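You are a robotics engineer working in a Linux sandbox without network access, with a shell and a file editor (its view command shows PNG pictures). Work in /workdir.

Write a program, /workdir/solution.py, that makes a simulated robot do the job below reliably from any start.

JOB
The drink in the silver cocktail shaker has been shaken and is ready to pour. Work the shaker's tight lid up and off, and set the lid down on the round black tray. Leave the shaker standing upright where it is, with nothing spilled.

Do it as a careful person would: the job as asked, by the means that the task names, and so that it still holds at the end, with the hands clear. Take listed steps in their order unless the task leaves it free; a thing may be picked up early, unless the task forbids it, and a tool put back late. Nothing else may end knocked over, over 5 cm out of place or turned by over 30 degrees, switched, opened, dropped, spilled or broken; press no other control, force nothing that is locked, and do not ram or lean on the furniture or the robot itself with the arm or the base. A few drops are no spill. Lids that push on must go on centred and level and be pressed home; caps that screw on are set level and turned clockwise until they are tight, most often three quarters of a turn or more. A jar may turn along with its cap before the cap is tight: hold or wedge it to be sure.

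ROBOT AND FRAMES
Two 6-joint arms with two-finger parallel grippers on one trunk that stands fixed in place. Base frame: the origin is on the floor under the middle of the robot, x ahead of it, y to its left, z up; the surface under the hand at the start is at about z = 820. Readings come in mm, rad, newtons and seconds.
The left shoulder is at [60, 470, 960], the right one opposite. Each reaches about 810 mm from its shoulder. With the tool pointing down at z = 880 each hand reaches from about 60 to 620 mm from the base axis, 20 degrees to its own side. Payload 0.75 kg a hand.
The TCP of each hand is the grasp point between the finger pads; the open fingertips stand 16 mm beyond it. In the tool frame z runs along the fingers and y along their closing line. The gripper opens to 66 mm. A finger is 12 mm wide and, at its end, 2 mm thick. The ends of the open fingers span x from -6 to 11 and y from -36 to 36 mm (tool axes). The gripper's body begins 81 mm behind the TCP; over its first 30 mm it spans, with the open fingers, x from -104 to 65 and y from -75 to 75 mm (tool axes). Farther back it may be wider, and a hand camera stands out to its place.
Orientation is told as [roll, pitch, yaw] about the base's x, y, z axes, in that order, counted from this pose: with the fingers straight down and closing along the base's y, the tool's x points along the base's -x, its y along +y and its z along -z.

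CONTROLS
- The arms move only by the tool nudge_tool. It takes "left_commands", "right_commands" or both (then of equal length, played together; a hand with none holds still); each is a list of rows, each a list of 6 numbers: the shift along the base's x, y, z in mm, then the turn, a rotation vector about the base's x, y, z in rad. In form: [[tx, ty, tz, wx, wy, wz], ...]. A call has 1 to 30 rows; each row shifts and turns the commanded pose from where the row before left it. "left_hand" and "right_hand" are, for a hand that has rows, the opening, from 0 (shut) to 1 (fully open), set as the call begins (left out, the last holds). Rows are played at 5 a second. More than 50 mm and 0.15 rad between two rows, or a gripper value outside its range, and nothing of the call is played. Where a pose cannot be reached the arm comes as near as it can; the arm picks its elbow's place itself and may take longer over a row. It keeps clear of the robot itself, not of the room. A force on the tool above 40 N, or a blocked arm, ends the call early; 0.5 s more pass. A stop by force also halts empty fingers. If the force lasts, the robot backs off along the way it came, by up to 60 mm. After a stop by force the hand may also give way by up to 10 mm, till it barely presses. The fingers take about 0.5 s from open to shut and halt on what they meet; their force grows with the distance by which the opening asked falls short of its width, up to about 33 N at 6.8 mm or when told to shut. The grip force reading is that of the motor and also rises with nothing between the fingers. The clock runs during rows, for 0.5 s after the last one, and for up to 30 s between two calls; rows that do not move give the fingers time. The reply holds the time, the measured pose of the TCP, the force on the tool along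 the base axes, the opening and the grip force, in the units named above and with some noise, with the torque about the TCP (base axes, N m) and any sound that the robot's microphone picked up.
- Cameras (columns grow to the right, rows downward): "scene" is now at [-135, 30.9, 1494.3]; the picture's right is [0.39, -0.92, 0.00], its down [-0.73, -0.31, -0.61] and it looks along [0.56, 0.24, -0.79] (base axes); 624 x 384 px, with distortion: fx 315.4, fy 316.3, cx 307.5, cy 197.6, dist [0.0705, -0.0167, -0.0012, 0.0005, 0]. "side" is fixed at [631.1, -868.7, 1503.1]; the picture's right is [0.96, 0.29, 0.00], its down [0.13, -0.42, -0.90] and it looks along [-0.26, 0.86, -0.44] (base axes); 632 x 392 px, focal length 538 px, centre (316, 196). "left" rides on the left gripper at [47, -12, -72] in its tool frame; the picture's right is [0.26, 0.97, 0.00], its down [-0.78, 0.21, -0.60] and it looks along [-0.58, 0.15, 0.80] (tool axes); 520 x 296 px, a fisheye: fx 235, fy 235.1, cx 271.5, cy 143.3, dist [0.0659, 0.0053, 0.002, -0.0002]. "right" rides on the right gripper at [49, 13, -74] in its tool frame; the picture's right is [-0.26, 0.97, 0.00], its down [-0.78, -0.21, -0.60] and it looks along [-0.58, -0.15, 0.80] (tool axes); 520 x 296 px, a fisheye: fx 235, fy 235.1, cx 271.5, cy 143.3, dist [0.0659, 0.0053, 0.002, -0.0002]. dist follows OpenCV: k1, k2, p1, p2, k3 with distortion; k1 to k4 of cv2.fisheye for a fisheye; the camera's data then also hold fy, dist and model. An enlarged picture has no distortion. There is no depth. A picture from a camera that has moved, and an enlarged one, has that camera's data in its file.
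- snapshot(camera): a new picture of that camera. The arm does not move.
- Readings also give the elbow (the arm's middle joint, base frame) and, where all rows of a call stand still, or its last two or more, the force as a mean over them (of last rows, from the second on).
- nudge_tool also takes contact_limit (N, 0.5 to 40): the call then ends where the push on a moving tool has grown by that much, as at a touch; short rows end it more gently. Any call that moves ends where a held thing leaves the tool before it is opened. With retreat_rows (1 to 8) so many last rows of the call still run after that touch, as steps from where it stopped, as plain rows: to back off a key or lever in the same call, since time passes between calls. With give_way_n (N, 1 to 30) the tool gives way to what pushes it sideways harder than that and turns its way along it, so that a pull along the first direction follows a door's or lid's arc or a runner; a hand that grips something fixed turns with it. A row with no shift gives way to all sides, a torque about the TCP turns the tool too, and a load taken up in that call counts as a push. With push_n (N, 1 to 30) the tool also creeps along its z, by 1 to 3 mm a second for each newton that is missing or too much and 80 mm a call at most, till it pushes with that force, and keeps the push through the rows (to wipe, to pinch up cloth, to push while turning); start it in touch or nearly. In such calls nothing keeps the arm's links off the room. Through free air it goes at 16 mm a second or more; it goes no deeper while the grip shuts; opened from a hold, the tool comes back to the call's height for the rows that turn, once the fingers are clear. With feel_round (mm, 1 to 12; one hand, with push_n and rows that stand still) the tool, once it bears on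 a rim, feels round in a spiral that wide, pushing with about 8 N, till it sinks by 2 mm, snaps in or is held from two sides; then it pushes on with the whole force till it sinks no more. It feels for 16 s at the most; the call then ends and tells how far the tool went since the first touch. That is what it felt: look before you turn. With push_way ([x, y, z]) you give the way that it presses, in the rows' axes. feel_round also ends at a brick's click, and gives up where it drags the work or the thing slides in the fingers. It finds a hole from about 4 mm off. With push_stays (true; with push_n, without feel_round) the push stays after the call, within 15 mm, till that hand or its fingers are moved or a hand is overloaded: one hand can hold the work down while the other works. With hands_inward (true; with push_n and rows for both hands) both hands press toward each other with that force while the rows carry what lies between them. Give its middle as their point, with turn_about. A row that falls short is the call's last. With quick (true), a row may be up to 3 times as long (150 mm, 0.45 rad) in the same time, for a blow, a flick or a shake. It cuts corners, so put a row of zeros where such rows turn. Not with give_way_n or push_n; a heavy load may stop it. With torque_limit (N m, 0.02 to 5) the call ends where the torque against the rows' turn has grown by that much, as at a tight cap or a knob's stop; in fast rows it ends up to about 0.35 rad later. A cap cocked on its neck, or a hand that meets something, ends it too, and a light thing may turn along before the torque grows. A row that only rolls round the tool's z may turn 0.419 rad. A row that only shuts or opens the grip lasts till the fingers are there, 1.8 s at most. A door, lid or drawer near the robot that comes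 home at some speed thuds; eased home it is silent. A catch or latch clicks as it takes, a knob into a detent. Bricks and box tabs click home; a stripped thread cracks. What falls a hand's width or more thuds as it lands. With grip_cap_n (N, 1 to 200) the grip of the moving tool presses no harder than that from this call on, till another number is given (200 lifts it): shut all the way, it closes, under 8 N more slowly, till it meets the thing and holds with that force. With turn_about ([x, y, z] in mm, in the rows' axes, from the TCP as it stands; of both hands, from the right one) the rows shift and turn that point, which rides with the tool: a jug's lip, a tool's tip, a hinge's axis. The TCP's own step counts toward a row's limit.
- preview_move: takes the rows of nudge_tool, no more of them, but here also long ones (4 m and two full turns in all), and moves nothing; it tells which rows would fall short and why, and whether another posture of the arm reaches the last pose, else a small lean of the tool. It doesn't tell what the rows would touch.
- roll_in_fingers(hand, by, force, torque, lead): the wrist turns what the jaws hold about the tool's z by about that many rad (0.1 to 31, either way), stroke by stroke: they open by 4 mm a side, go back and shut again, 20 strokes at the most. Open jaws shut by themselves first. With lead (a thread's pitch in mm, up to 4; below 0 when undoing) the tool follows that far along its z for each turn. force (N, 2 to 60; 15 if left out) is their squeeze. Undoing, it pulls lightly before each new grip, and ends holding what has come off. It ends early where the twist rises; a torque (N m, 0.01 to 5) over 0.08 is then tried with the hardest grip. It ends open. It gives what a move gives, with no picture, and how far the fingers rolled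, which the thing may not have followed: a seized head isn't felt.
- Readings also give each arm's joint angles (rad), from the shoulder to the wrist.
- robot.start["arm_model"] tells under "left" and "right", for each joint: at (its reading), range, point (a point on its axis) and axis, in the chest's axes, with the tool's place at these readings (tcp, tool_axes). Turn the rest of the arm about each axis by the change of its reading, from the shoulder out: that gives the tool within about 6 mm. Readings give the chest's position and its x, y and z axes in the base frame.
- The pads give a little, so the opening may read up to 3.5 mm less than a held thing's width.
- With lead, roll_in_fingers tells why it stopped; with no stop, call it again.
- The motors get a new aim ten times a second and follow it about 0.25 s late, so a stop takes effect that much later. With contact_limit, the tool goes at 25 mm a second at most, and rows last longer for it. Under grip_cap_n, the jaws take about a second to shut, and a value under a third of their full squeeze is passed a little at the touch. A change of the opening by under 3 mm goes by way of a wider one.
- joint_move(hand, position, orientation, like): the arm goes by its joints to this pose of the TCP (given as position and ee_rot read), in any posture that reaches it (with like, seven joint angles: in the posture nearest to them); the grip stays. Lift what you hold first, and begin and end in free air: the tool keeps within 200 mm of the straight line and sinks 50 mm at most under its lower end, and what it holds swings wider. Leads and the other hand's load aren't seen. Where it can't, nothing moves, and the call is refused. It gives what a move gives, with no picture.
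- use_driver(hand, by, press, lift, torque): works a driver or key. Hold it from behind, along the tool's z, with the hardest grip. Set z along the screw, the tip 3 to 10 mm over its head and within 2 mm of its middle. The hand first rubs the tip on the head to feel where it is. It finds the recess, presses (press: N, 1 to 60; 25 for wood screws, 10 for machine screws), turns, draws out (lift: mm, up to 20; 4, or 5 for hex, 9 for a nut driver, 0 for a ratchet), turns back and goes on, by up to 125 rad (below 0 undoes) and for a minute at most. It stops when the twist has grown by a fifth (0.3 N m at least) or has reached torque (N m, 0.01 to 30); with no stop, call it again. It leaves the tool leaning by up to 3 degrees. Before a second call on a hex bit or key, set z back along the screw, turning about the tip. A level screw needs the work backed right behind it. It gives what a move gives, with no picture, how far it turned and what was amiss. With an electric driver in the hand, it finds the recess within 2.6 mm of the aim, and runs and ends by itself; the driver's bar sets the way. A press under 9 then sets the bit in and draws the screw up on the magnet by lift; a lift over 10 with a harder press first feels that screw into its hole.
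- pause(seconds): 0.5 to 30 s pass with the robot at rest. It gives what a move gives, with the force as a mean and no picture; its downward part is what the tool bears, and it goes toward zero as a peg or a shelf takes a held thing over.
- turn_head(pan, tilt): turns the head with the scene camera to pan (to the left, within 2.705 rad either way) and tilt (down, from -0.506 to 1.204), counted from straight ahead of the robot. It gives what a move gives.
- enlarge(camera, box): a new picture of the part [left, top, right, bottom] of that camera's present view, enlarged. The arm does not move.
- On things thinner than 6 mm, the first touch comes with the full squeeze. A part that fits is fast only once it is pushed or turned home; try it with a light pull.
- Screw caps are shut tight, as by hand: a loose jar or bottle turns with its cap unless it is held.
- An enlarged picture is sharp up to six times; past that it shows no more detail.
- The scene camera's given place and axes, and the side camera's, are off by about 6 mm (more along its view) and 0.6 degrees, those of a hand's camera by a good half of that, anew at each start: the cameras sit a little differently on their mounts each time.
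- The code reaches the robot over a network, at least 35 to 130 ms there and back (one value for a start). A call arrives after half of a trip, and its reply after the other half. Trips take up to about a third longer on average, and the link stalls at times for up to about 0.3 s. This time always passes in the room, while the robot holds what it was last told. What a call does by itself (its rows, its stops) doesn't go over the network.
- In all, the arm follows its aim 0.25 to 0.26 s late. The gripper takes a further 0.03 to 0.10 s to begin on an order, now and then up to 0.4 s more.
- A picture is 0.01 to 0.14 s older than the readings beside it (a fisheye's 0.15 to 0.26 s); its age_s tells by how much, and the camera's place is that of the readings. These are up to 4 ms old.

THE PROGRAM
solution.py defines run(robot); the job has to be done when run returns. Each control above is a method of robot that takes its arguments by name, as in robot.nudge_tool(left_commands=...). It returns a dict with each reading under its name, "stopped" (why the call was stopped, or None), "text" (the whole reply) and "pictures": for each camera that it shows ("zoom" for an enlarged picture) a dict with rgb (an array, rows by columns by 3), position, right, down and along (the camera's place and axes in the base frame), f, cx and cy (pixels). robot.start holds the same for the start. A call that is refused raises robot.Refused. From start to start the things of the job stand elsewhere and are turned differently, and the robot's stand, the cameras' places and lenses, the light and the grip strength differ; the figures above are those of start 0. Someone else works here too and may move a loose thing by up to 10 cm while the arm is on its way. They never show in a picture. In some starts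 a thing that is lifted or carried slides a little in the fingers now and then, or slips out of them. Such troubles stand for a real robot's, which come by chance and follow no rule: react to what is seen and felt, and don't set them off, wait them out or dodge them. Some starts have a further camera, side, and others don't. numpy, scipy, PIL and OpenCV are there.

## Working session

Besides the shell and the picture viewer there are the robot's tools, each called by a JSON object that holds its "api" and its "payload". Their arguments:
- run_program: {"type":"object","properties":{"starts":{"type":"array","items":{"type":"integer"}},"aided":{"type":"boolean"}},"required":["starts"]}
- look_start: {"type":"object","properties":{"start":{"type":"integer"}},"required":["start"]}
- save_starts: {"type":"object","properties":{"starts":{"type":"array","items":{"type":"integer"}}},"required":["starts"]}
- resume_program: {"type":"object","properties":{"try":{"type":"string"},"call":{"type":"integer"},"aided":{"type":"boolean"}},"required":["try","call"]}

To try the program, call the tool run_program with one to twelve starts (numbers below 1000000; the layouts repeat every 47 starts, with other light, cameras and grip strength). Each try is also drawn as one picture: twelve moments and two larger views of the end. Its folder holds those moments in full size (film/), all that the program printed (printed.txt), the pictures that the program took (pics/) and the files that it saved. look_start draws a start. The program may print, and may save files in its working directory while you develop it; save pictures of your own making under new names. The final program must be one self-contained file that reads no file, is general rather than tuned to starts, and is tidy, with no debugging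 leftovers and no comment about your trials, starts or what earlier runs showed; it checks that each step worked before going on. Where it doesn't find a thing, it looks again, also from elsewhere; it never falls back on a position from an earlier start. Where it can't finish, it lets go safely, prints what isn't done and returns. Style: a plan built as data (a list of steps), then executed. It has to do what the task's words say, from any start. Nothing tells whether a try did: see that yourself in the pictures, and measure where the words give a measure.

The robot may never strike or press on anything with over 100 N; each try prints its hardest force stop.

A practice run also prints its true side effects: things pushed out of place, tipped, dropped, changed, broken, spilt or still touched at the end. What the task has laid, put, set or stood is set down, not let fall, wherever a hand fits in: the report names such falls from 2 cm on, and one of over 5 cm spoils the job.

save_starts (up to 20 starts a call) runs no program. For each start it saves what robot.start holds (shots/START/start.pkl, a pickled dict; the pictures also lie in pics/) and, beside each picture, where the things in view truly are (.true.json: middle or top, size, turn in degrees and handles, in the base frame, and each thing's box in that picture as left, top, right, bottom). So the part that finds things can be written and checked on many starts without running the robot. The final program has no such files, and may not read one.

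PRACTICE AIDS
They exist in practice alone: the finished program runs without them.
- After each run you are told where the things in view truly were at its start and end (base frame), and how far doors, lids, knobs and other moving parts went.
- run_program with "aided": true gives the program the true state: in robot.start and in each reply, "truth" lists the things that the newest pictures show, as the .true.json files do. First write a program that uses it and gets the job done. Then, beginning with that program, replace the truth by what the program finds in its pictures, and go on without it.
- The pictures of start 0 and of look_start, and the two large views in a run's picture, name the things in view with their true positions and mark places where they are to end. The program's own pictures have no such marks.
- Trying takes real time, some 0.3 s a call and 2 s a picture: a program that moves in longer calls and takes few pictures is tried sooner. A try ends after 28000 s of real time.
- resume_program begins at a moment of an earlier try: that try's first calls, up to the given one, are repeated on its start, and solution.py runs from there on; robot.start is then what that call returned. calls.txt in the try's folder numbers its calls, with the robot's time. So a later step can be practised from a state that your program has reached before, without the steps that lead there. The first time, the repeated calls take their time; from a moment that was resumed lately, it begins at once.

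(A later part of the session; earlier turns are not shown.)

```bash
cd /workdir; cat p_job.py
```

```text
# ------------------------------------------------------------------- grips

# A way to take the lid: the dip of the fingers, their roll (1 or -1) and the part taken,
# 0 for the knob and 1 or -1 for a side of the rim.
Grip = namedtuple('Grip', 'pitch roll part')
FOOT_PITCH = np.radians(25)
FOOT_REACH = 775.  # how far from the shoulder a hand still gets round the shaker's foot
LIFT = 45.
FINGERS = [(2, side * 36, z) for side in (-1, 1) for z in (16, -5, -30)]
HAND_BODY = np.array([(x, y, z) for x in (-104, -48, 8, 65) for y in (-75, -25, 25, 75) for z in (-81, -130, -180)])


def foot_pose(arm, shaker, height, back):
    """The hand's pose at a height on the shaker's axis, drawn back across it by back."""
    axis = shaker.axes[:, 2]
    point = shaker.foot + axis * height
    ahead = unit(np.cross(arm.across(point), axis))
    axes = np.c_[ahead, np.cross(axis, ahead), axis] @ pointing(0, FOOT_PITCH)
    for _ in range(3):
        fingers, across = axes[:, 2], arm.across(point)
        axes = rotation(-axis * (fingers @ across) / (np.cross(axis, fingers) @ across)) @ axes
    return Pose(point - back * ahead, axes)


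def lid_pose(arm, lid, grip):
    """The hand's pose for a grip: fingertips just over the dome and past the knob's axis, or astride the rim."""
    axis, position = lid.axes[:, 2], lid.foot
    for _ in range(3):
        z = pointing(arm.bearing(position), grip.pitch)[:, 2]
        y, rise = unit(np.cross(axis, z)), z @ axis
        if grip.part:
            position = lid.foot + grip.part * 43 * y + (8 / max(rise, .3) - 16) * z
        else:
            level = np.sqrt(1 - rise ** 2)
            position = (lid.foot + (KNOB_BASE + 2 - 16 * rise + 7.4 * level) * axis
                        - max(16 * level + 7.4 * rise - 6, -1) * unit(z - rise * axis))
    return Pose(position, np.c_[np.cross(y, z), y, z] * [grip.roll, grip.roll, 1])


def station(arm, lid, grip, distance):
    """A pose on the way in to the lid; far ones face its middle, so that no finger hides it."""
    position, axes = lid_pose(arm, lid, grip)
    aside = axes[:, 1] * (axes[:, 1] @ (lid.foot - position)) * (distance > 60)
    return arm.stand_off(Pose(position + aside, axes), distance)


def room(pose, shaker, tray):
    """How far an open hand keeps from the shaker, the tray's rim, the counter and the low things on it."""
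    points = pose.position + np.vstack([FINGERS, HAND_BODY]) @ pose.axes.T
    heights = points[:, 2] - COUNTER
    from_shaker, from_tray = (np.linalg.norm((points - thing.foot)[:, :2], axis=1) for thing in (shaker, tray))
    return min(np.maximum(from_shaker - 50, heights - 165).min(),
               np.maximum(abs(from_tray - 170) - 5, heights - 20).min(),
               heights[:len(FINGERS)].min() + 5, heights[len(FINGERS):].min() - 15)


def vantage(arm, point, shaker, tray):
    """A pose from which the hand's camera looks down on a point, as steeply as reach and room allow."""
    poses = [arm.stand_off(Pose(point, pointing(arm.bearing(point), pitch)), distance)
             for distance in (160, 220) for pitch in np.arange(1.3, .5, -.1)]
    return min(poses, key=lambda pose: arm.strain(pose) + max(50 - room(pose, shaker, tray), 0))


def grip_cost(arm, lid, grip, shaker, tray):
    pose = lid_pose(arm, lid, grip)
    dip, way_dip = np.arcsin(-lid.axes[:, 2] @ pose.axes @ np.c_[UP, arm.WAY])
    if grip.part:
        suits = max(dip, way_dip) < -.45
    else:
        suits = min(dip, way_dip) > -.15 and dip < 1.25 and (grip.roll == 1 or not is_upright(lid.axes))
    if not suits:
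        return np.inf
    stations = [station(arm, lid, grip, distance) for distance in (0, 45, 80, 140, 200)]
    space = min(room(each, shaker, tray) for each in stations)
    spare = min(arm.posture(each)[1] for each in stations[1:])
    return (arm.strain(pose) + arm.strain(Pose(pose.position + LIFT * UP, pose.axes))
            + max(12 - space, 0) / 3 + max(5 - spare, 0)
            + abs(dip - (-np.pi / 2 if grip.part else .7)) + abs(arm.posture(pose)[0][6]) / 4)


def choose_grip(arm, lid, shaker, tray):
    grips = [Grip(pitch, roll, part) for pitch in np.radians(np.arange(15, 106, 2.5))
             for roll in (1, -1) for part in (0, 1, -1)]
    cost, grip = min((grip_cost(arm, lid, grip, shaker, tray), grip) for grip in grips)
    if cost > 8:
        raise Setback('the lid lies where the hand cannot take it')
    return grip


# --------------------------------------------------------------------- job

class Eyes:
    """What the head's camera finds."""
    WORKSPACE = (500, 150), (300, 600)
    HEAD_POSES = [(.25, .85), (-.15, .8), (.65, .8), (.25, 1.1)]

    def __init__(self, link):
        self.link = link
        self.head = self.scene = self.earlier = None

    def look_from(self, head):
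        if head != self.head:
            self.link.act('turn_head', pan=head[0], tilt=head[1])
            self.head = head
        self.scene = self.link.snapshot('scene')

    def look_for(self, finder, *hints):
        for head in self.HEAD_POSES:
            self.look_from(head)
            place = finder(*hints)
            if place:
                return place
        raise Setback(f'the {finder.__name__} was not found')

    def zoom(self, point, size):
        half = size * self.scene['f'] / np.linalg.norm(point - self.scene['position'])
        rows, columns = self.scene['rgb'].shape[:2]
        u, v = project(self.scene, point)
        u, v = np.clip(u, half, columns - half), np.clip(v, half, rows - half)
        return self.link.enlarge('scene', [int(x) for x in (u - half, v - half, u + half, v + half)])

    def look_closely(self, shape, guess, shift=10):
        picture = self.zoom(guess.foot + UP * shape.pivot, 1.1 * np.vstack(shape.walls).max())
        return fit(picture, shape, guess, [shift, shift, 4], .008)

    def shaker(self):
        found = []
        for shape in (SHAKER, OPEN_SHAKER):
            found += [(guess, shape) for guess in search(self.scene, shape, COUNTER, *self.WORKSPACE)]
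        best = Place(None, LEVEL, .14)
        for guess, shape in sorted(found, key=lambda item: -item[0].score):
            best = max(best, self.look_closely(shape, guess), key=lambda place: place.score)
            if best.score > .2:
                break
        return None if best.foot is None else best._replace(axes=LEVEL)

    def tray(self, last=None):
        """Where it was last seen, the part of its rim that an arm leaves in view will do."""
        place = search(self.scene, TRAY, COUNTER, *self.WORKSPACE)[0]
        unmoved = last is not None and level_distance(place.foot, last.foot) < 20
        return place if place.score > (.1 if unmoved else .22) else None

    def lid_on_shaker(self, shaker):
        """The lid, seated or askew, unless the shaker shows its open mouth."""
        seat = Place(shaker.foot + UP * LID_SEAT, LEVEL, 0)
        picture = self.zoom(middle_of(seat), 110)
        lid = fit(picture, LID, seat, [10, 10, 4], .1)
        if fit(picture, MOUTH, seat, [10, 10, 5], .008).score > max(lid.score, SURE):
            return None
        return lid if lid.score > SURE else seat

    def lid_on_tray(self, tray):
        for guess in search(self.scene, LID, COUNTER + TRAY_FLOOR, tray.foot, (100, 100))[:2]:
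            lid = fit(self.zoom(middle_of(guess), 110), LID, guess, [8, 8, 4], .05)
            if lid.score > SURE:
                return lid
        return None

    def leads_to_lid(self, shaker):
        """Where a loose lid may be: where the picture has changed since it sat on the shaker, or behind that."""
        spots = []
        if self.earlier:
            self.look_from(self.earlier[0])
            spots = changed_spots(self.earlier[1], self.scene, shaker, *self.WORKSPACE)
        behind = unit((shaker.foot - self.scene['position']) * [1, 1, 0])
        return spots, [shaker.foot + distance * behind + 30 * UP for distance in (110, 210)]

    def still_there(self, shaker):
        for shape in (SHAKER, OPEN_SHAKER):
            now = self.look_closely(shape, shaker, 4)
            if now.score > .13 and level_distance(now.foot, shaker.foot) < 10:
                return True
        return False


class Job:
    """What is known of the things, and the steps that a plan is made of."""
    HOVER = 80.

    def __init__(self, robot):
        self.link = Link(robot)
        self.eyes = Eyes(self.link)
        self.left, self.right = Arm(self.link, 'left'), Arm(self.link, 'right')
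        self.shaker = self.tray = self.lid = self.home = None
        self.overreach = 0.
        self.grip, self.in_hand, self.floor = Grip(0, 1, 0), None, None
        self.holds_shaker = self.carries_lid = self.lid_placed = False
        self.retakes = 0

    def take_stock(self):
        """With the free hands out of the way, see where everything is now."""
        for arm in (self.left, self.right):
            if not arm.close_by:
                arm.park()
        if self.carries_lid:
            return
        self.lid = None
        self.tray = self.eyes.look_for(self.eyes.tray)
        if not self.holds_shaker:
            self.shaker = self.eyes.look_for(self.eyes.shaker)
        self.lid = self.eyes.lid_on_shaker(self.shaker)
        if self.holds_shaker:
            return
        if self.lid:
            self.eyes.earlier = self.eyes.head, self.eyes.scene
        else:
            self.lid = self.eyes.lid_on_tray(self.tray) or self.find_loose_lid()
            self.retakes += self.is_on_tray(self.lid) and not self.lid_placed

    def find_loose_lid(self):
        """A fallen lid may lie any way up, which only a look from close by tells; it shows faintly on the tray."""
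        spots, blind_spots = self.eyes.leads_to_lid(self.shaker)
        if self.lid_placed and spots and level_distance(spots[0], self.tray.foot) < 80:
            return Place(spots[0] - LID.pivot * UP, LEVEL, 0)
        for lead in spots + blind_spots:
            self.left.come_to(vantage(self.left, lead, self.shaker, self.tray))
            self.link.act('pause', seconds=.5)
            lid = fit_any_way_up(self.left.look(), lead)
            if lid.score > (.1 if self.is_on_tray(lid) else .175):
                self.left.park()
                return lid
        raise Setback('the lid was not found')

    def is_on_tray(self, lid):
        return not is_on_shaker(lid) and level_distance(middle_of(lid), self.tray.foot) < 135

    def lid_may_stay(self):
        """A lid that has fallen on the tray is taken up again to be set down, unless that keeps failing."""
        return self.is_on_tray(self.lid) and (self.lid_placed or self.retakes > 4)

    def face_lid(self):
        if not is_on_shaker(self.lid) and self.lid.score < SEEN:
            raise Setback('the lid shows too faintly to be gripped')
        self.grip = choose_grip(self.left, self.lid, self.shaker, self.tray)
        self.left.come_to(station(self.left, self.lid, self.grip, 200))

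    def face_shaker(self):
        self.right.travel(foot_pose(self.right, self.shaker, 180, 170))
        if not self.eyes.still_there(self.shaker):
            raise Setback('the shaker has been moved')

    def approach_shaker(self, shape):
        """Bring the right hand up to the shaker's foot; gives the shaker's place as that hand sees it."""
        arm = self.right
        arm.close_by = True
        arm.travel(foot_pose(arm, self.shaker, 80, 140))
        self.link.act('pause', seconds=.5)
        place = arm.see(shape, self.shaker, 18, .06)
        for height, back, shift, lean in [(48, 90, 5, .03), (34, 55, 2.5, .015)]:
            if level_distance(place.foot, arm.shoulder) - back > FOOT_REACH:
                break
            arm.reach(foot_pose(arm, place, height, back), slack=(8, 2, 5))
            place = arm.see(shape, place, shift, lean)
        if not self.eyes.still_there(self.shaker):
            raise Setback('the shaker has been moved')
        return place

    def hold_shaker(self):
        arm = self.right
        place = self.approach_shaker(SHAKER)
        self.overreach = level_distance(place.foot, arm.shoulder) - FOOT_REACH
        if self.overreach > 0:
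            raise Setback('the shaker stands too far from the right arm')
        for back in (42, 30, 18, 9):
            arm.reach(foot_pose(arm, place, 30, back), slack=(3, .8, 3), step=5, tries=3)
        arm.set_opening(0)
        if arm.width < 60:
            raise Setback('the right hand has no hold on the shaker')
        self.holds_shaker = True

    def bring_shaker_near(self):
        """Raise the shaker a little by its tight lid and stand it where the right hand reaches its foot."""
        arm, start = self.left, self.link.pose('left')
        goal = start.position - (self.overreach + 10) * self.right.outward(self.shaker.foot)
        self.home, self.overreach = self.home or self.shaker, 0.
        for _ in range(12):
            arm.nudge(6 * UP - 1.2 * arm.outward(start.position), step=4)
            if arm.position[2] > start.position[2] + 7:
                break
        else:
            raise Setback('the shaker does not rise')
        arm.reach(arm.in_plane(goal + 8 * UP, start.axes), slack=(5, 4, 5), step=3, tries=2)
        standing = arm.in_plane(np.r_[arm.position[:2], goal[2]], start.axes)
        for depth in (0, 8, 16, 24):
            arm.nudge(*arm.bearing_down(standing, depth), step=3)
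            if arm.position[2] < goal[2] + 1.5:
                break
        arm.leave()

    def way_home(self):
        """How far the shaker still stands from the place that the robot took it from."""
        return (self.home.foot - self.shaker.foot) @ self.right.outward(self.home.foot) if self.home else 0.

    def put_shaker_back(self):
        """Push its foot with the tips of the half-shut fingers, which reach farther than a grip does."""
        arm = self.right
        place = self.approach_shaker(OPEN_SHAKER)
        arm.set_opening(.5)
        for pushed in np.linspace(0, self.way_home(), 4):
            arm.reach(foot_pose(arm, place, 34, 44 - pushed), slack=(2, 1.5, 3), step=3, tries=2)
        arm.leave()

    def grip_lid(self):
        arm = self.left
        arm.close_by = True
        arm.travel(station(arm, self.lid, self.grip, 140))
        arm.set_opening(1)
        lid = arm.see(LID, self.lid, 20, .06)
        if is_on_shaker(self.lid):
            self.grip = choose_grip(arm, lid, self.shaker._replace(foot=lid.foot - UP * LID_SEAT), self.tray)
        for distance, shift, lean in [(80, 6, .03), (45, 4, .02)]:
            arm.reach(station(arm, lid, self.grip, distance), slack=(8, 2, 5))
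            lid = arm.see(LID, lid, shift, lean)
        arm.reach(station(arm, lid, self.grip, 22), slack=(4, 1, 3), step=8, tries=2)
        lid = arm.see_again(LID, lid)
        arm.reach(lid_pose(arm, lid, self.grip), slack=(2, 1, 1.5), step=5)
        arm.set_opening(0)
        self.note_hold(lid)
        self.check_hold()

    def held_lid(self):
        arm = self.left
        return Place(arm.position + arm.axes @ self.in_hand.foot, arm.axes @ self.in_hand.axes, 0)

    def note_hold(self, lid):
        arm = self.left
        self.in_hand = Place((lid.foot - arm.position) @ arm.axes, arm.axes.T @ lid.axes, 0)

    def has_lid(self):
        return .3 < self.left.width < 12 if self.grip.part else 20 < self.left.width < 38

    def check_hold(self):
        """Make sure that the lid is between the fingers; if it has slid there, note its new place."""
        if not self.has_lid():
            raise Setback('the lid is not in the fingers')
        lid = fit(self.left.look(), LID, self.held_lid(), [3, 3, 8], .04)
        if lid.score > SEEN:
            self.note_hold(lid)

    def work_lid_off(self):
        """Pull in small steps against the other hand, and rock the lid if it stays."""
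        left, right = self.left, self.right
        start, foot, foot_width = left.position, self.link.pose('right'), right.width
        pull = 6 * UP - 1.2 * left.outward(start)
        depth = 10
        right.nudge(*right.bearing_down(foot, depth), step=5)
        for count in range(16):
            rock = left.across(start) * .05 * np.cos(np.pi * count / 2) * (count > 5)
            depth = min(depth + 2, 22)
            try:
                self.link.act('nudge_tool', **left.rows(pull, rock, 2),
                              **right.rows(*right.bearing_down(foot, depth), 2))
            except Setback:
                depth /= 2
            if left.width < 28.5:
                raise Setback('the knob is not well between the fingers')
            if right.width < foot_width - 2:
                self.holds_shaker = False
                raise Setback('the shaker slips in the fingers')
            if (left.position[2] - start[2]) - (right.position[2] - foot.position[2]) > 10:
                break
        else:
            raise Setback('the lid does not come off')
        self.carries_lid = True
        left.nudge(start + LIFT * UP - left.position, step=12)
        right.ease_off()
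        self.check_hold()

    def lift_lid(self):
        self.carries_lid, self.lid_placed = True, False
        self.left.ease_off()
        self.left.nudge(self.HOVER * UP, step=8)
        self.check_hold()

    def pose_over_tray(self):
        """The hand's pose with the lid level, or as it lay, over the tray and as near its middle as it reaches."""
        arm = self.left
        axes, lid_axes = arm.axes, self.held_lid().axes
        if is_upright(lid_axes):
            axes = rotation(np.cross(lid_axes[:, 2], UP)) @ axes
        axes = rotation(UP * (arm.bearing(self.tray.foot) - arm.bearing(arm.position))) @ axes
        foot = self.tray.foot + UP * (TRAY_FLOOR + rest_height(axes @ self.in_hand.axes) + self.HOVER)
        for short in (0, 20, 40, 60):
            position = foot - axes @ self.in_hand.foot - short * arm.outward(foot)
            if arm.posture(Pose(position, axes))[1] > arm.SPARE:
                break
        return arm.in_plane(position, axes)

    def clear_shaker(self):
        """Where the shaker stands between the lid and the tray, take the lid over it."""
        middle = middle_of(self.held_lid())
        way = unit((self.tray.foot - middle) * [1, 1, 0])
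        ahead, aside = (self.shaker.foot - middle) @ np.c_[way, np.cross(UP, way)]
        if ahead > -50 and abs(aside) < 105:
            if middle[2] < COUNTER + 200:
                self.left.nudge((COUNTER + 245 - middle[2]) * UP, step=15)
            self.left.nudge((ahead + 110) * way)

    def carry_lid(self):
        arm = self.left
        for _ in range(4):
            arm.reach(self.pose_over_tray(), slack=20, tries=1)
            self.check_hold()
            self.tray = self.eyes.look_for(self.eyes.tray, self.tray)
            goal = self.pose_over_tray()
            if level_distance(goal.position, arm.position) < 30:
                self.floor = goal.position[2] - self.HOVER
                return
        raise Setback('the tray does not stay in one place')

    def set_lid_down(self):
        arm = self.left
        arm.nudge(min(self.floor + 40 - arm.position[2], -20) * UP, step=8)
        try:
            arm.lower_to_rest(self.floor - 50)
        except Setback:
            slid_out_on_touching = not self.has_lid() and arm.position[2] < self.floor + 15
            if not slid_out_on_touching:
                raise
        self.carries_lid, self.lid_placed = False, True
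        arm.leave()

    def release_shaker(self):
        self.holds_shaker = False
        self.right.leave()

    def stand_back(self):
        """After a setback each hand leaves, unless it has the loose lid or the shaker safely in it."""
        self.carries_lid = self.carries_lid and self.has_lid()
        if not self.carries_lid:
            self.left.leave()
        if not self.holds_shaker:
            self.right.leave()

    def put_lid_anywhere(self):
        if self.carries_lid and self.has_lid():
            self.left.nudge(-20 * UP, step=8)
            self.left.lower_to_rest(COUNTER - 10)
            self.carries_lid = False

    def verdict(self):
        if not (self.lid and self.is_on_tray(self.lid)):
            return 'Not done: the lid was not seen resting on the tray.'
        if not self.lid_placed:
            return 'Not done: the lid lies on the tray, but it fell there and was not set down.'
        if self.way_home() > ASTRAY:
            return 'Not done: the shaker is not back where it stood.'
        return 'Done: the lid is set down on the tray and the shaker stands open.'


def make_plan(job):
    """The steps that are left, as things now stand."""
    to_shaker = Step('go to the shaker', job.face_shaker)
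    to_lid = Step('go to the lid', job.face_lid)
    hold = Step('hold the shaker', job.hold_shaker)
    grip = Step('grip the lid', job.grip_lid)
    work_off = Step('work the lid off', job.work_lid_off)
    deliver = [Step('clear the shaker', job.clear_shaker), Step('carry the lid to the tray', job.carry_lid),
               Step('set the lid down', job.set_lid_down)]
    release = Step('let go of the shaker', job.release_shaker)
    if job.carries_lid:
        return [*deliver, release]
    if job.lid and is_on_shaker(job.lid):
        if job.holds_shaker:
            return [to_lid, grip, work_off, *deliver, release]
        if job.overreach > 0:
            return [to_lid, grip, Step('bring the shaker within reach', job.bring_shaker_near)]
        return [to_lid, to_shaker, hold, grip, work_off, *deliver, release]
    if job.holds_shaker:
        return [release]
    if not job.lid_may_stay():
        return [to_lid, grip, Step('lift the lid', job.lift_lid), *deliver]
    if job.way_home() > ASTRAY:
        return [to_shaker, Step('put the shaker back', job.put_shaker_back)]
    return []


def execute(plan):
    """Carry out the steps up to the first setback; tells whether all went well."""
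    for step in plan:
        try:
            step.action()
        except Setback as setback:
            print(f'Could not {step.name}: {setback}')
            return False
    return True


def run(robot):
    job = Job(robot)
    look = [Step('stand back', job.stand_back), Step('see how things stand', job.take_stock)]
    give_up = [Step('put the lid down', job.put_lid_anywhere), Step('stand back', job.stand_back),
               Step('let go of the shaker', job.release_shaker)]
    for _ in range(ROUNDS):
        if execute(look):
            plan = make_plan(job)
            if not plan:
                break
            execute(plan)
    else:
        for step in give_up:
            execute([step])
        execute(look)
    print(job.verdict())
```

```bash
cd /workdir; cat dbg.py lv.py trk.py summ.py lg.sh mk.sh x1.py x6.py; ls runs | tail -30
```

```text
# ======== development wrapper (not part of the final program) ========
import pickle as _pk, traceback as _tb
np.set_printoptions(precision=1,suppress=True,linewidth=200)
_LOG=[]; _FITS=[]; _ST={'n':0,'truth':None,'r':None}
def lg(*a): open('log.txt','a').write(' '.join(map(str,a))+'\n')
class _Proxy:
    def __init__(s,r): s._r=r; s.start=r.start; s.Refused=r.Refused; _ST['r']=r.start
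    def __getattr__(s,name):
        def f(**kw):
            _ST['n']+=1
            try: r=getattr(s._r,name)(**kw)
            except s._r.Refused as e: lg(f"[{_ST['n']}] {name} REFUSED {e}"); raise
            _LOG.append((name,kw,{k:v for k,v in r.items() if k!='pictures'}))
            o=f"[{_ST['n']}] {name} t={r.get('time_s')}"+(f" STOP={r['stopped']}" if r.get('stopped') else '')+(f" HEARD {r['heard']}" if r.get('heard') else '')
            if 'left_position' in r:
                _ST['r']=r
                for h in ('left','right'):
                    if h+'_commands' in kw or kw.get('hand')==h:
                        c=np.sum(kw[h+'_commands'],0)[:3] if h+'_commands' in kw else np.array(kw['position'])
                        o+=f"\n    {h[0]} c{c} p{np.array(r[h+'_position'])} F{np.array(r[h+'_force'])} w{r[h+'_width']} g{r[h+'_grasp_force']} q{np.degrees(r[h+'_joint angles'])[4:].round()}"
            else: o+=' '+kw.get('camera','')
            t=' '.join(f"{t['name'][-6:]}{t['centre']} y{t['yaw']} t{t['tilt']}" for t in r.get('truth',[]) or [] if 'shaker' in t['name'])
            if t and t!=_ST['truth']: o+='\n    T '+t; _ST['truth']=t
            for l in r['text'].split('\n'):
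                if not l.startswith(('left_','right_','time_s','chest','head','left joints','right joints','taken','heard','stops so far')) and 'of its own' not in l: o+='\n    # '+l
            lg(o); return r
        return f
def show(c,shape,pl,txt=''):
    im=np.ascontiguousarray(c['rgb'][...,::-1]).copy()
    P,T=outline(shape,(c['position']-pl.foot)@pl.axes,4)
    for p in project(c,P@pl.axes.T+pl.foot):
        if abs(p).max()<5000: cv2.circle(im,tuple((p*16).astype(int)),14,(0,255,0),-1,cv2.LINE_AA,4)
    cv2.putText(im,txt,(5,18),0,.55,(0,255,255),2)
    return im
_fit=fit
def fit(picture,shape,guess,shift,lean):
    pl=_fit(picture,shape,guess,shift,lean); g=lambda p:p.foot+p.axes[:,2]*shape.pivot
    lg('>> fit',round(pl.score,3),g(pl),'d',g(pl)-g(guess),'tilt',np.degrees(pl.axes[:2,2]))
    _FITS.append(dict(n=_ST['n'],pic=picture,shape=tuple(shape),guess=tuple(guess),shift=shift,lean=lean,place=tuple(pl),r=_ST['r'] and {k:v for k,v in _ST['r'].items() if k!='pictures'}))
    cv2.imwrite(f"fit{_ST['n']:03d}_{len(_FITS):02d}.jpg",show(picture,shape,pl,f"{_ST['n']} {pl.score:.2f}"))
    return pl
_any=fit_any_way_up
def fit_any_way_up(picture,middle,shift=28):
    global fit
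    keep=fit; all_=[]
    def rec(*a): all_.append(_fit(*a)); return all_[-1]
    fit=rec
    try: pl=_any(picture,middle)
    finally: fit=keep
    for p in sorted([lid_likeness(picture,p) for p in all_],key=lambda p:-p.score)[:3]:
        a=p.axes[:,2]; lg('>> any',round(p.score,3),middle_of(p),'tilt',np.degrees(np.arccos(a[2])).round(),'head',np.degrees(np.arctan2(a[1],a[0])).round())
    _FITS.append(dict(n=_ST['n'],pic=picture,shape=tuple(LID),guess=(middle,LEVEL,0),shift=shift,lean=None,place=tuple(pl),r=None))
    cv2.imwrite(f"fit{_ST['n']:03d}_{len(_FITS):02d}.jpg",show(picture,LID,pl,f"{_ST['n']} any {pl.score:.2f}"))
    return pl
_search=search
def search(picture,shape,*a,**k):
    r=_search(picture,shape,*a,**k); (shape is not LID or r[0].score>.13) and lg('>> search',shape.pivot,(100*r[0].axes[:,2]).round(),[(p.foot[:2].astype(int).tolist(),round(float(p.score),2)) for p in r]); return r
_cs=changed_spots
def changed_spots(*a):
    r=_cs(*a); lg('>> spots',r); return r
_look=Arm.look
_LOOKS=[]
def _l(s):
    c=_look(s); _LOOKS.append(dict(n=_ST['n'],hand=s.name,pic=c,p=s.position,R=s.axes,w=s.width,mount=s.mount)); lg('>> look',s.name,s.mount,round(s.mount_score,2)); return c
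Arm.look=_l
def _wrap(name):
    f=getattr(Job,name)
    def g(s,*a,**k):
        lg('=====',name)
        try: return f(s,*a,**k)
        except Setback as e: lg('===== SETBACK in',name,e); raise
    g.__name__=name; setattr(Job,name,g)
for _n in 'bring_shaker_near put_shaker_back take_stock find_loose_lid face_lid face_shaker hold_shaker grip_lid work_lid_off lift_lid clear_shaker carry_lid set_lid_down release_shaker stand_back put_lid_anywhere'.split():
    if hasattr(Job,_n): _wrap(_n)
_cg=choose_grip
def choose_grip(arm,lid,sh,tr):
    g=_cg(arm,lid,sh,tr); lg('>> grip',np.degrees(g.pitch).round(1),g.roll,g.part,'cost',round(grip_cost(arm,lid,g,sh,tr),2),'lid',lid.foot,(100*lid.axes[:,2]).round()); return g
_print=print
def print(*a): lg('PRINT',*a); _print(' '.join(map(str,a))[:70])
_run=run
def run(robot):
    try: _run(_Proxy(robot))
    except Exception: lg(_tb.format_exc()); raise
    finally: _pk.dump(dict(log=_LOG,fits=_FITS,looks=_LOOKS),open('log.pkl','wb'))
import sys,pickle,glob,numpy as np
np.set_printoptions(precision=0,suppress=True,linewidth=220)
for d in sorted(sum([glob.glob(a) for a in sys.argv[1:]],[]),key=lambda d:(d.split('_')[0],int(d.split('start')[-1]))):
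    L=pickle.load(open(d+'/log.pkl','rb'))['log']; o=[]
    for i,(name,kw,r) in enumerate(L):
        for h,s in(('left',1),('right',-1)):
            if kw.get(h+'_hand')==1:
                prev=[x[2] for x in L[:i] if h+'_width' in x[2]][-1]
                if prev[h+'_width']>65.4: continue
                p0=np.array(prev[h+'_position']); u=(p0-[60,470*s,0])*[1,1,0]; u/=np.linalg.norm(u); t=[]
                for n2,k2,r2 in L[i:]:
                    if h+'_commands' not in k2: break
                    q=np.array(r2[h+'_position'])-p0; t.append(f"{q@u:.0f},{q[2]:.0f}")
                o.append(h[0]+' '+' '.join(t))
    print(d[5:],' | '.join(o))
import sys,pickle,glob,re,numpy as np
np.set_printoptions(precision=0,suppress=True,linewidth=220)
for d in sorted(sum([glob.glob(a) for a in sys.argv[1:]],[])):
    L=pickle.load(open(d+'/log.pkl','rb'))['log']; txt=open(d+'/log.txt').read()
    n=0; secs=[]
    for l in txt.split('\n'):
        if l.startswith('===== ') and 'SETBACK' not in l: secs.append((l[6:],n))
        m=re.match(r'\[(\d+)\]',l)
        if m: n=int(m.group(1))
    S0=None; print(d[5:])
    for (nm,a),(_,b) in zip(secs,secs[1:]+[('',n)]):
        S=[t for _,_,r in L[a:b] for t in r.get('truth',[]) or [] if t['name']=='cocktail shaker']
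        Z=[r['right_position'][2] for _,k,r in L[a:b] if 'right_commands' in k]
        if not S: continue
        if S0 is None: S0=np.array(S[0]['centre'])
        if nm in('take_stock','face_lid','face_shaker','carry_lid','clear_shaker','set_lid_down'): continue
        print(f"   {nm:18s} end {np.array(S[-1]['centre'])-S0} maxz {max(t['centre'][2] for t in S)-903:.0f} maxtilt {max(t['tilt'] for t in S)} rz {np.array(Z) if nm in ('put_shaker_back','release_shaker','stand_back') else ''}")
import sys,pickle,glob,re,numpy as np
np.set_printoptions(precision=1,suppress=True,linewidth=200)
for d in sorted(sum([glob.glob(a) for a in sys.argv[1:]],[]),key=lambda d:(d.split('_')[0],int(d.split('start')[-1]))):
    L=pickle.load(open(d+'/log.pkl','rb')); txt=open(d+'/log.txt').read()
    sec={}; cur=None; n=0
    for l in txt.split('\n'):
        if l.startswith('===== ') and 'SETBACK' not in l: cur=l[6:]; sec.setdefault(cur,n)
        m=re.match(r'\[(\d+)\]',l)
        if m: n=int(m.group(1))
    def T(name,upto):
        o=None
        for _,_,r in L['log'][:upto]:
            for t in r.get('truth',[]) or []:
                if t['name']==name: o=t
        return o
    o=d.split('/')[-1]
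    s0=T('cocktail shaker',sec.get('hold_shaker',3))
    if s0:
        S=np.array(s0['centre'][:2]); u=S-[60,-470]; u/=np.linalg.norm(u); F=np.c_[u,[-u[1],u[0]]]
        o+=f" S{S.astype(int)}"
        for k in ('grip_lid','work_lid_off',None):
            if k is None or k in sec:
                t=T('cocktail shaker',sec.get(k,9999)); o+=f" {(np.array(t['centre'][:2])-S)@F}t{t['tilt']}"
        o+=f" dyaw{(t['yaw']-s0['yaw']+180)%360-180:.0f}"
        t=T('shaker lid',9999); y=T('round tray',9999); o+=f" lid-tray{np.array(t['centre'])-y['centre']}t{t['tilt']}"
    o+=f" pop{[i+1-sec.get('work_lid_off',0) for i,(_,_,r) in enumerate(L['log']) if 'pop' in r.get('heard','')]}"
    o+=f" heard{[(i+1,r['heard']) for i,(_,_,r) in enumerate(L['log']) if r.get('heard','pop')!='pop']}"
    o+='\n    fits '+' '.join(f"{f['place'][2]*100:.0f}" for f in L['fits'])
    for l in txt.split('\n'):
        if 'SETBACK' in l or 'Error' in l or l.startswith('    #'): o+='\n    '+l[:150]
    print(o)
grep -vE '>> look|snapshot|enlarge' $1/log.txt | cut -c1-150 | paste -sd' ' | sed 's/ \[\([0-9]*\)\] /\n[\1] /g; s/ =====/\n=====/g; s/ >>/\n  >>/g' | sed 's/nudge_tool//; s/  */ /g' | cut -c1-200
cat p_head.py p_robot.py p_job.py > core.py; cat core.py $1 dbg.py > solution.py


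_carry=Job.clear_shaker
def _drop(self):
    if getattr(self,'dropped',0): return _carry(self)
    self.dropped=1
    rng=np.random.default_rng(int(abs(self.left.position.sum())*1000)%100000)
    d=rng.uniform(15,150); arm=self.left
    arm.nudge(d*unit((self.tray.foot-arm.position)*[1,1,0]))
    arm.set_opening(1); self.link.act('pause',seconds=1)
    raise Setback(f'practice drop at {d:.0f}')
Job.clear_shaker=_drop


_carry=Job.clear_shaker
def _drop(self):
    if getattr(self,'dropped',0): return _carry(self)
    self.dropped=1
    rng=np.random.default_rng(int(abs(self.left.position.sum())*1000)%100000)
    arm=self.left; d=level_distance(arm.position,self.tray.foot)-rng.uniform(0,150)
    arm.nudge(d*unit((self.tray.foot-arm.position)*[1,1,0]))
    arm.set_opening(1); self.link.act('pause',seconds=1)
    raise Setback(f'practice drop at {d:.0f}')
Job.clear_shaker=_drop
027_start10
027_start14
027_start20
027_start23
027_start27
027_start4
028_start14
029_start30
029_start31
029_start32
029_start33
029_start34
029_start35
030_start31
031_start31
031_start78
032_start125
032_start172
032_start31
032_start8
033_start0
033_start5
034_start1
034_start11
034_start16
034_start19
034_start2
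034_start3
034_start6
034_start9
```

```bash
cd /workdir; python lv.py 'runs/034_*' 'runs/033_*' 'runs/032_*' 'runs/029_*'; sh lg.sh runs/034_start9 | grep -n -A14 'release_shaker' | head -60
```

```text
85:===== release_shaker
86-[69] t=100.9 r c[-0.3 0.6 0.3] p[ 493.5 -107.6 855.5] F[-0.9 -0.5 -2. ] w63.5 g31.2 q[ 0. -28. -6.]
87-[70] t=102.5 r c[0. 0. 0.] p[ 493.7 -107.4 856. ] F[-0.8 -1.3 -1.3] w66.1 g0.0 q[ 0. -28. -6.]
88-[71] t=103.5 r c[1.8 1.6 6.5] p[ 494.9 -106.6 858.6] F[-2.8 -3.6 -1.1] w66.1 g0.0 q[ 0. -29. -6.]
89-[72] t=105.5 r c[-18.5 -16.8 22.2] p[ 476.9 -120.5 876.2] F[ 9.2 8.6 -13.1] w66.1 g0.1 q[ 0. -28. -6.] T shaker[506.0, -123.0, 903.0] y112.0 t0 er lid[527.0, 170.0, 852.0] y-177.0 t0
90-[73] t=107.1 r c[-51.8 -47. 35.6] p[ 425.3 -167.9 916.1] F[10.2 8.6 -7.9] w66.1 g0.0 q[ 0. -29. -6.] T shaker[472.0, -156.0, 875.0] y128.0 t100 er lid[527.0, 170.0, 852.0] y-177.0 t0
91-===== stand_back
92-===== take_stock
93-[74] joint_move t=109.5 r c[ 314.3 -259.7 1160. ] p[ 317.4 -257.8 1146.7] F[ 1. 2.9 -7.2] w66.1 g0.0 q[-1. 56. 1.] T shaker[505.0, -198.0, 856.0] y146.0 t86
94-[75] joint_move t=111.1 r c[ 390. -470. 1160.] p[ 390.2 -468.8 1151.9] F[-4.2 2. -9. ] w66.1 g0.1 q[ 0. 57. -0.]
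95- >> search 20 [ 0. 0. 100.] [([535, 280], 0.48), ([490, 275], 0.14), ([550, 730], 0.11)]
96- >> search 80 [ 0. 0. 100.] [([395, 135], 0.12), ([370, 315], 0.11), ([435, 565], 0.11)]
97- >> search 80 [ 0. 0. 100.] [([355, 475], 0.13), ([380, 130], 0.13), ([435, 565], 0.11)]
98- >> fit 0.071 [360.7 480.4 901.7] d [5.7 5.4 1.7] tilt [-0.4 0.1]
99- >> fit 0.065 [383. 133.2 897.9] d [ 3. 3.2 -2.1] tilt [0.1 0.1]
--
494:===== release_shaker
495-===== stand_back
496-===== take_stock
497-[405] turn_head t=627.5
498- >> search 20 [ 0. 0. 100.] [([535, 280], 0.47), ([490, 275], 0.13), ([555, 735], 0.11)]
499- >> search 80 [ 0. 0. 100.] [([395, 135], 0.11), ([370, 315], 0.1), ([435, 565], 0.1)]
500- >> search 80 [ 0. 0. 100.] [([690, 545], 0.12), ([385, 135], 0.12), ([355, 475], 0.1)]
501- >> fit 0.068 [685.4 548.1 904.2] d [-4.6 3.1 4.2] tilt [-0.5 0.4]
502- >> fit 0.08 [384.4 133.1 897. ] d [-0.6 -1.9 -3. ] tilt [-0.1 0.2]
503- >> fit 0.067 [390.2 133.6 901.9] d [-4.8 -1.4 1.9] tilt [-0. -0.]
504- >> fit 0.073 [355.4 475.8 895.9] d [ 0.4 0.8 -4.1] tilt [ 0.4 -0.3]
505- >> fit 0.055 [368.6 314.7 902.5] d [-1.4 -0.3 2.5] tilt [ 0.2 -0. ]
506- >> fit 0.099 [433.9 566.9 901.5] d [-1.1 1.9 1.5] tilt [0. 0.1]
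507-[414] turn_head t=641.6
508- >> search 80 [ 0. 0. 100.] [([480, -210], 0.1), ([395, 125], 0.1), ([440, 565], 0.09)]Traceback (most recent call last):
  File "/workdir/lv.py", line 4, in <module>
    L=pickle.load(open(d+'/log.pkl','rb'))['log']; o=[]
                  ~~~~^^^^^^^^^^^^^^^^^^^
FileNotFoundError: [Errno 2] No such file or directory: 'runs/029_start30/log.pkl'
```

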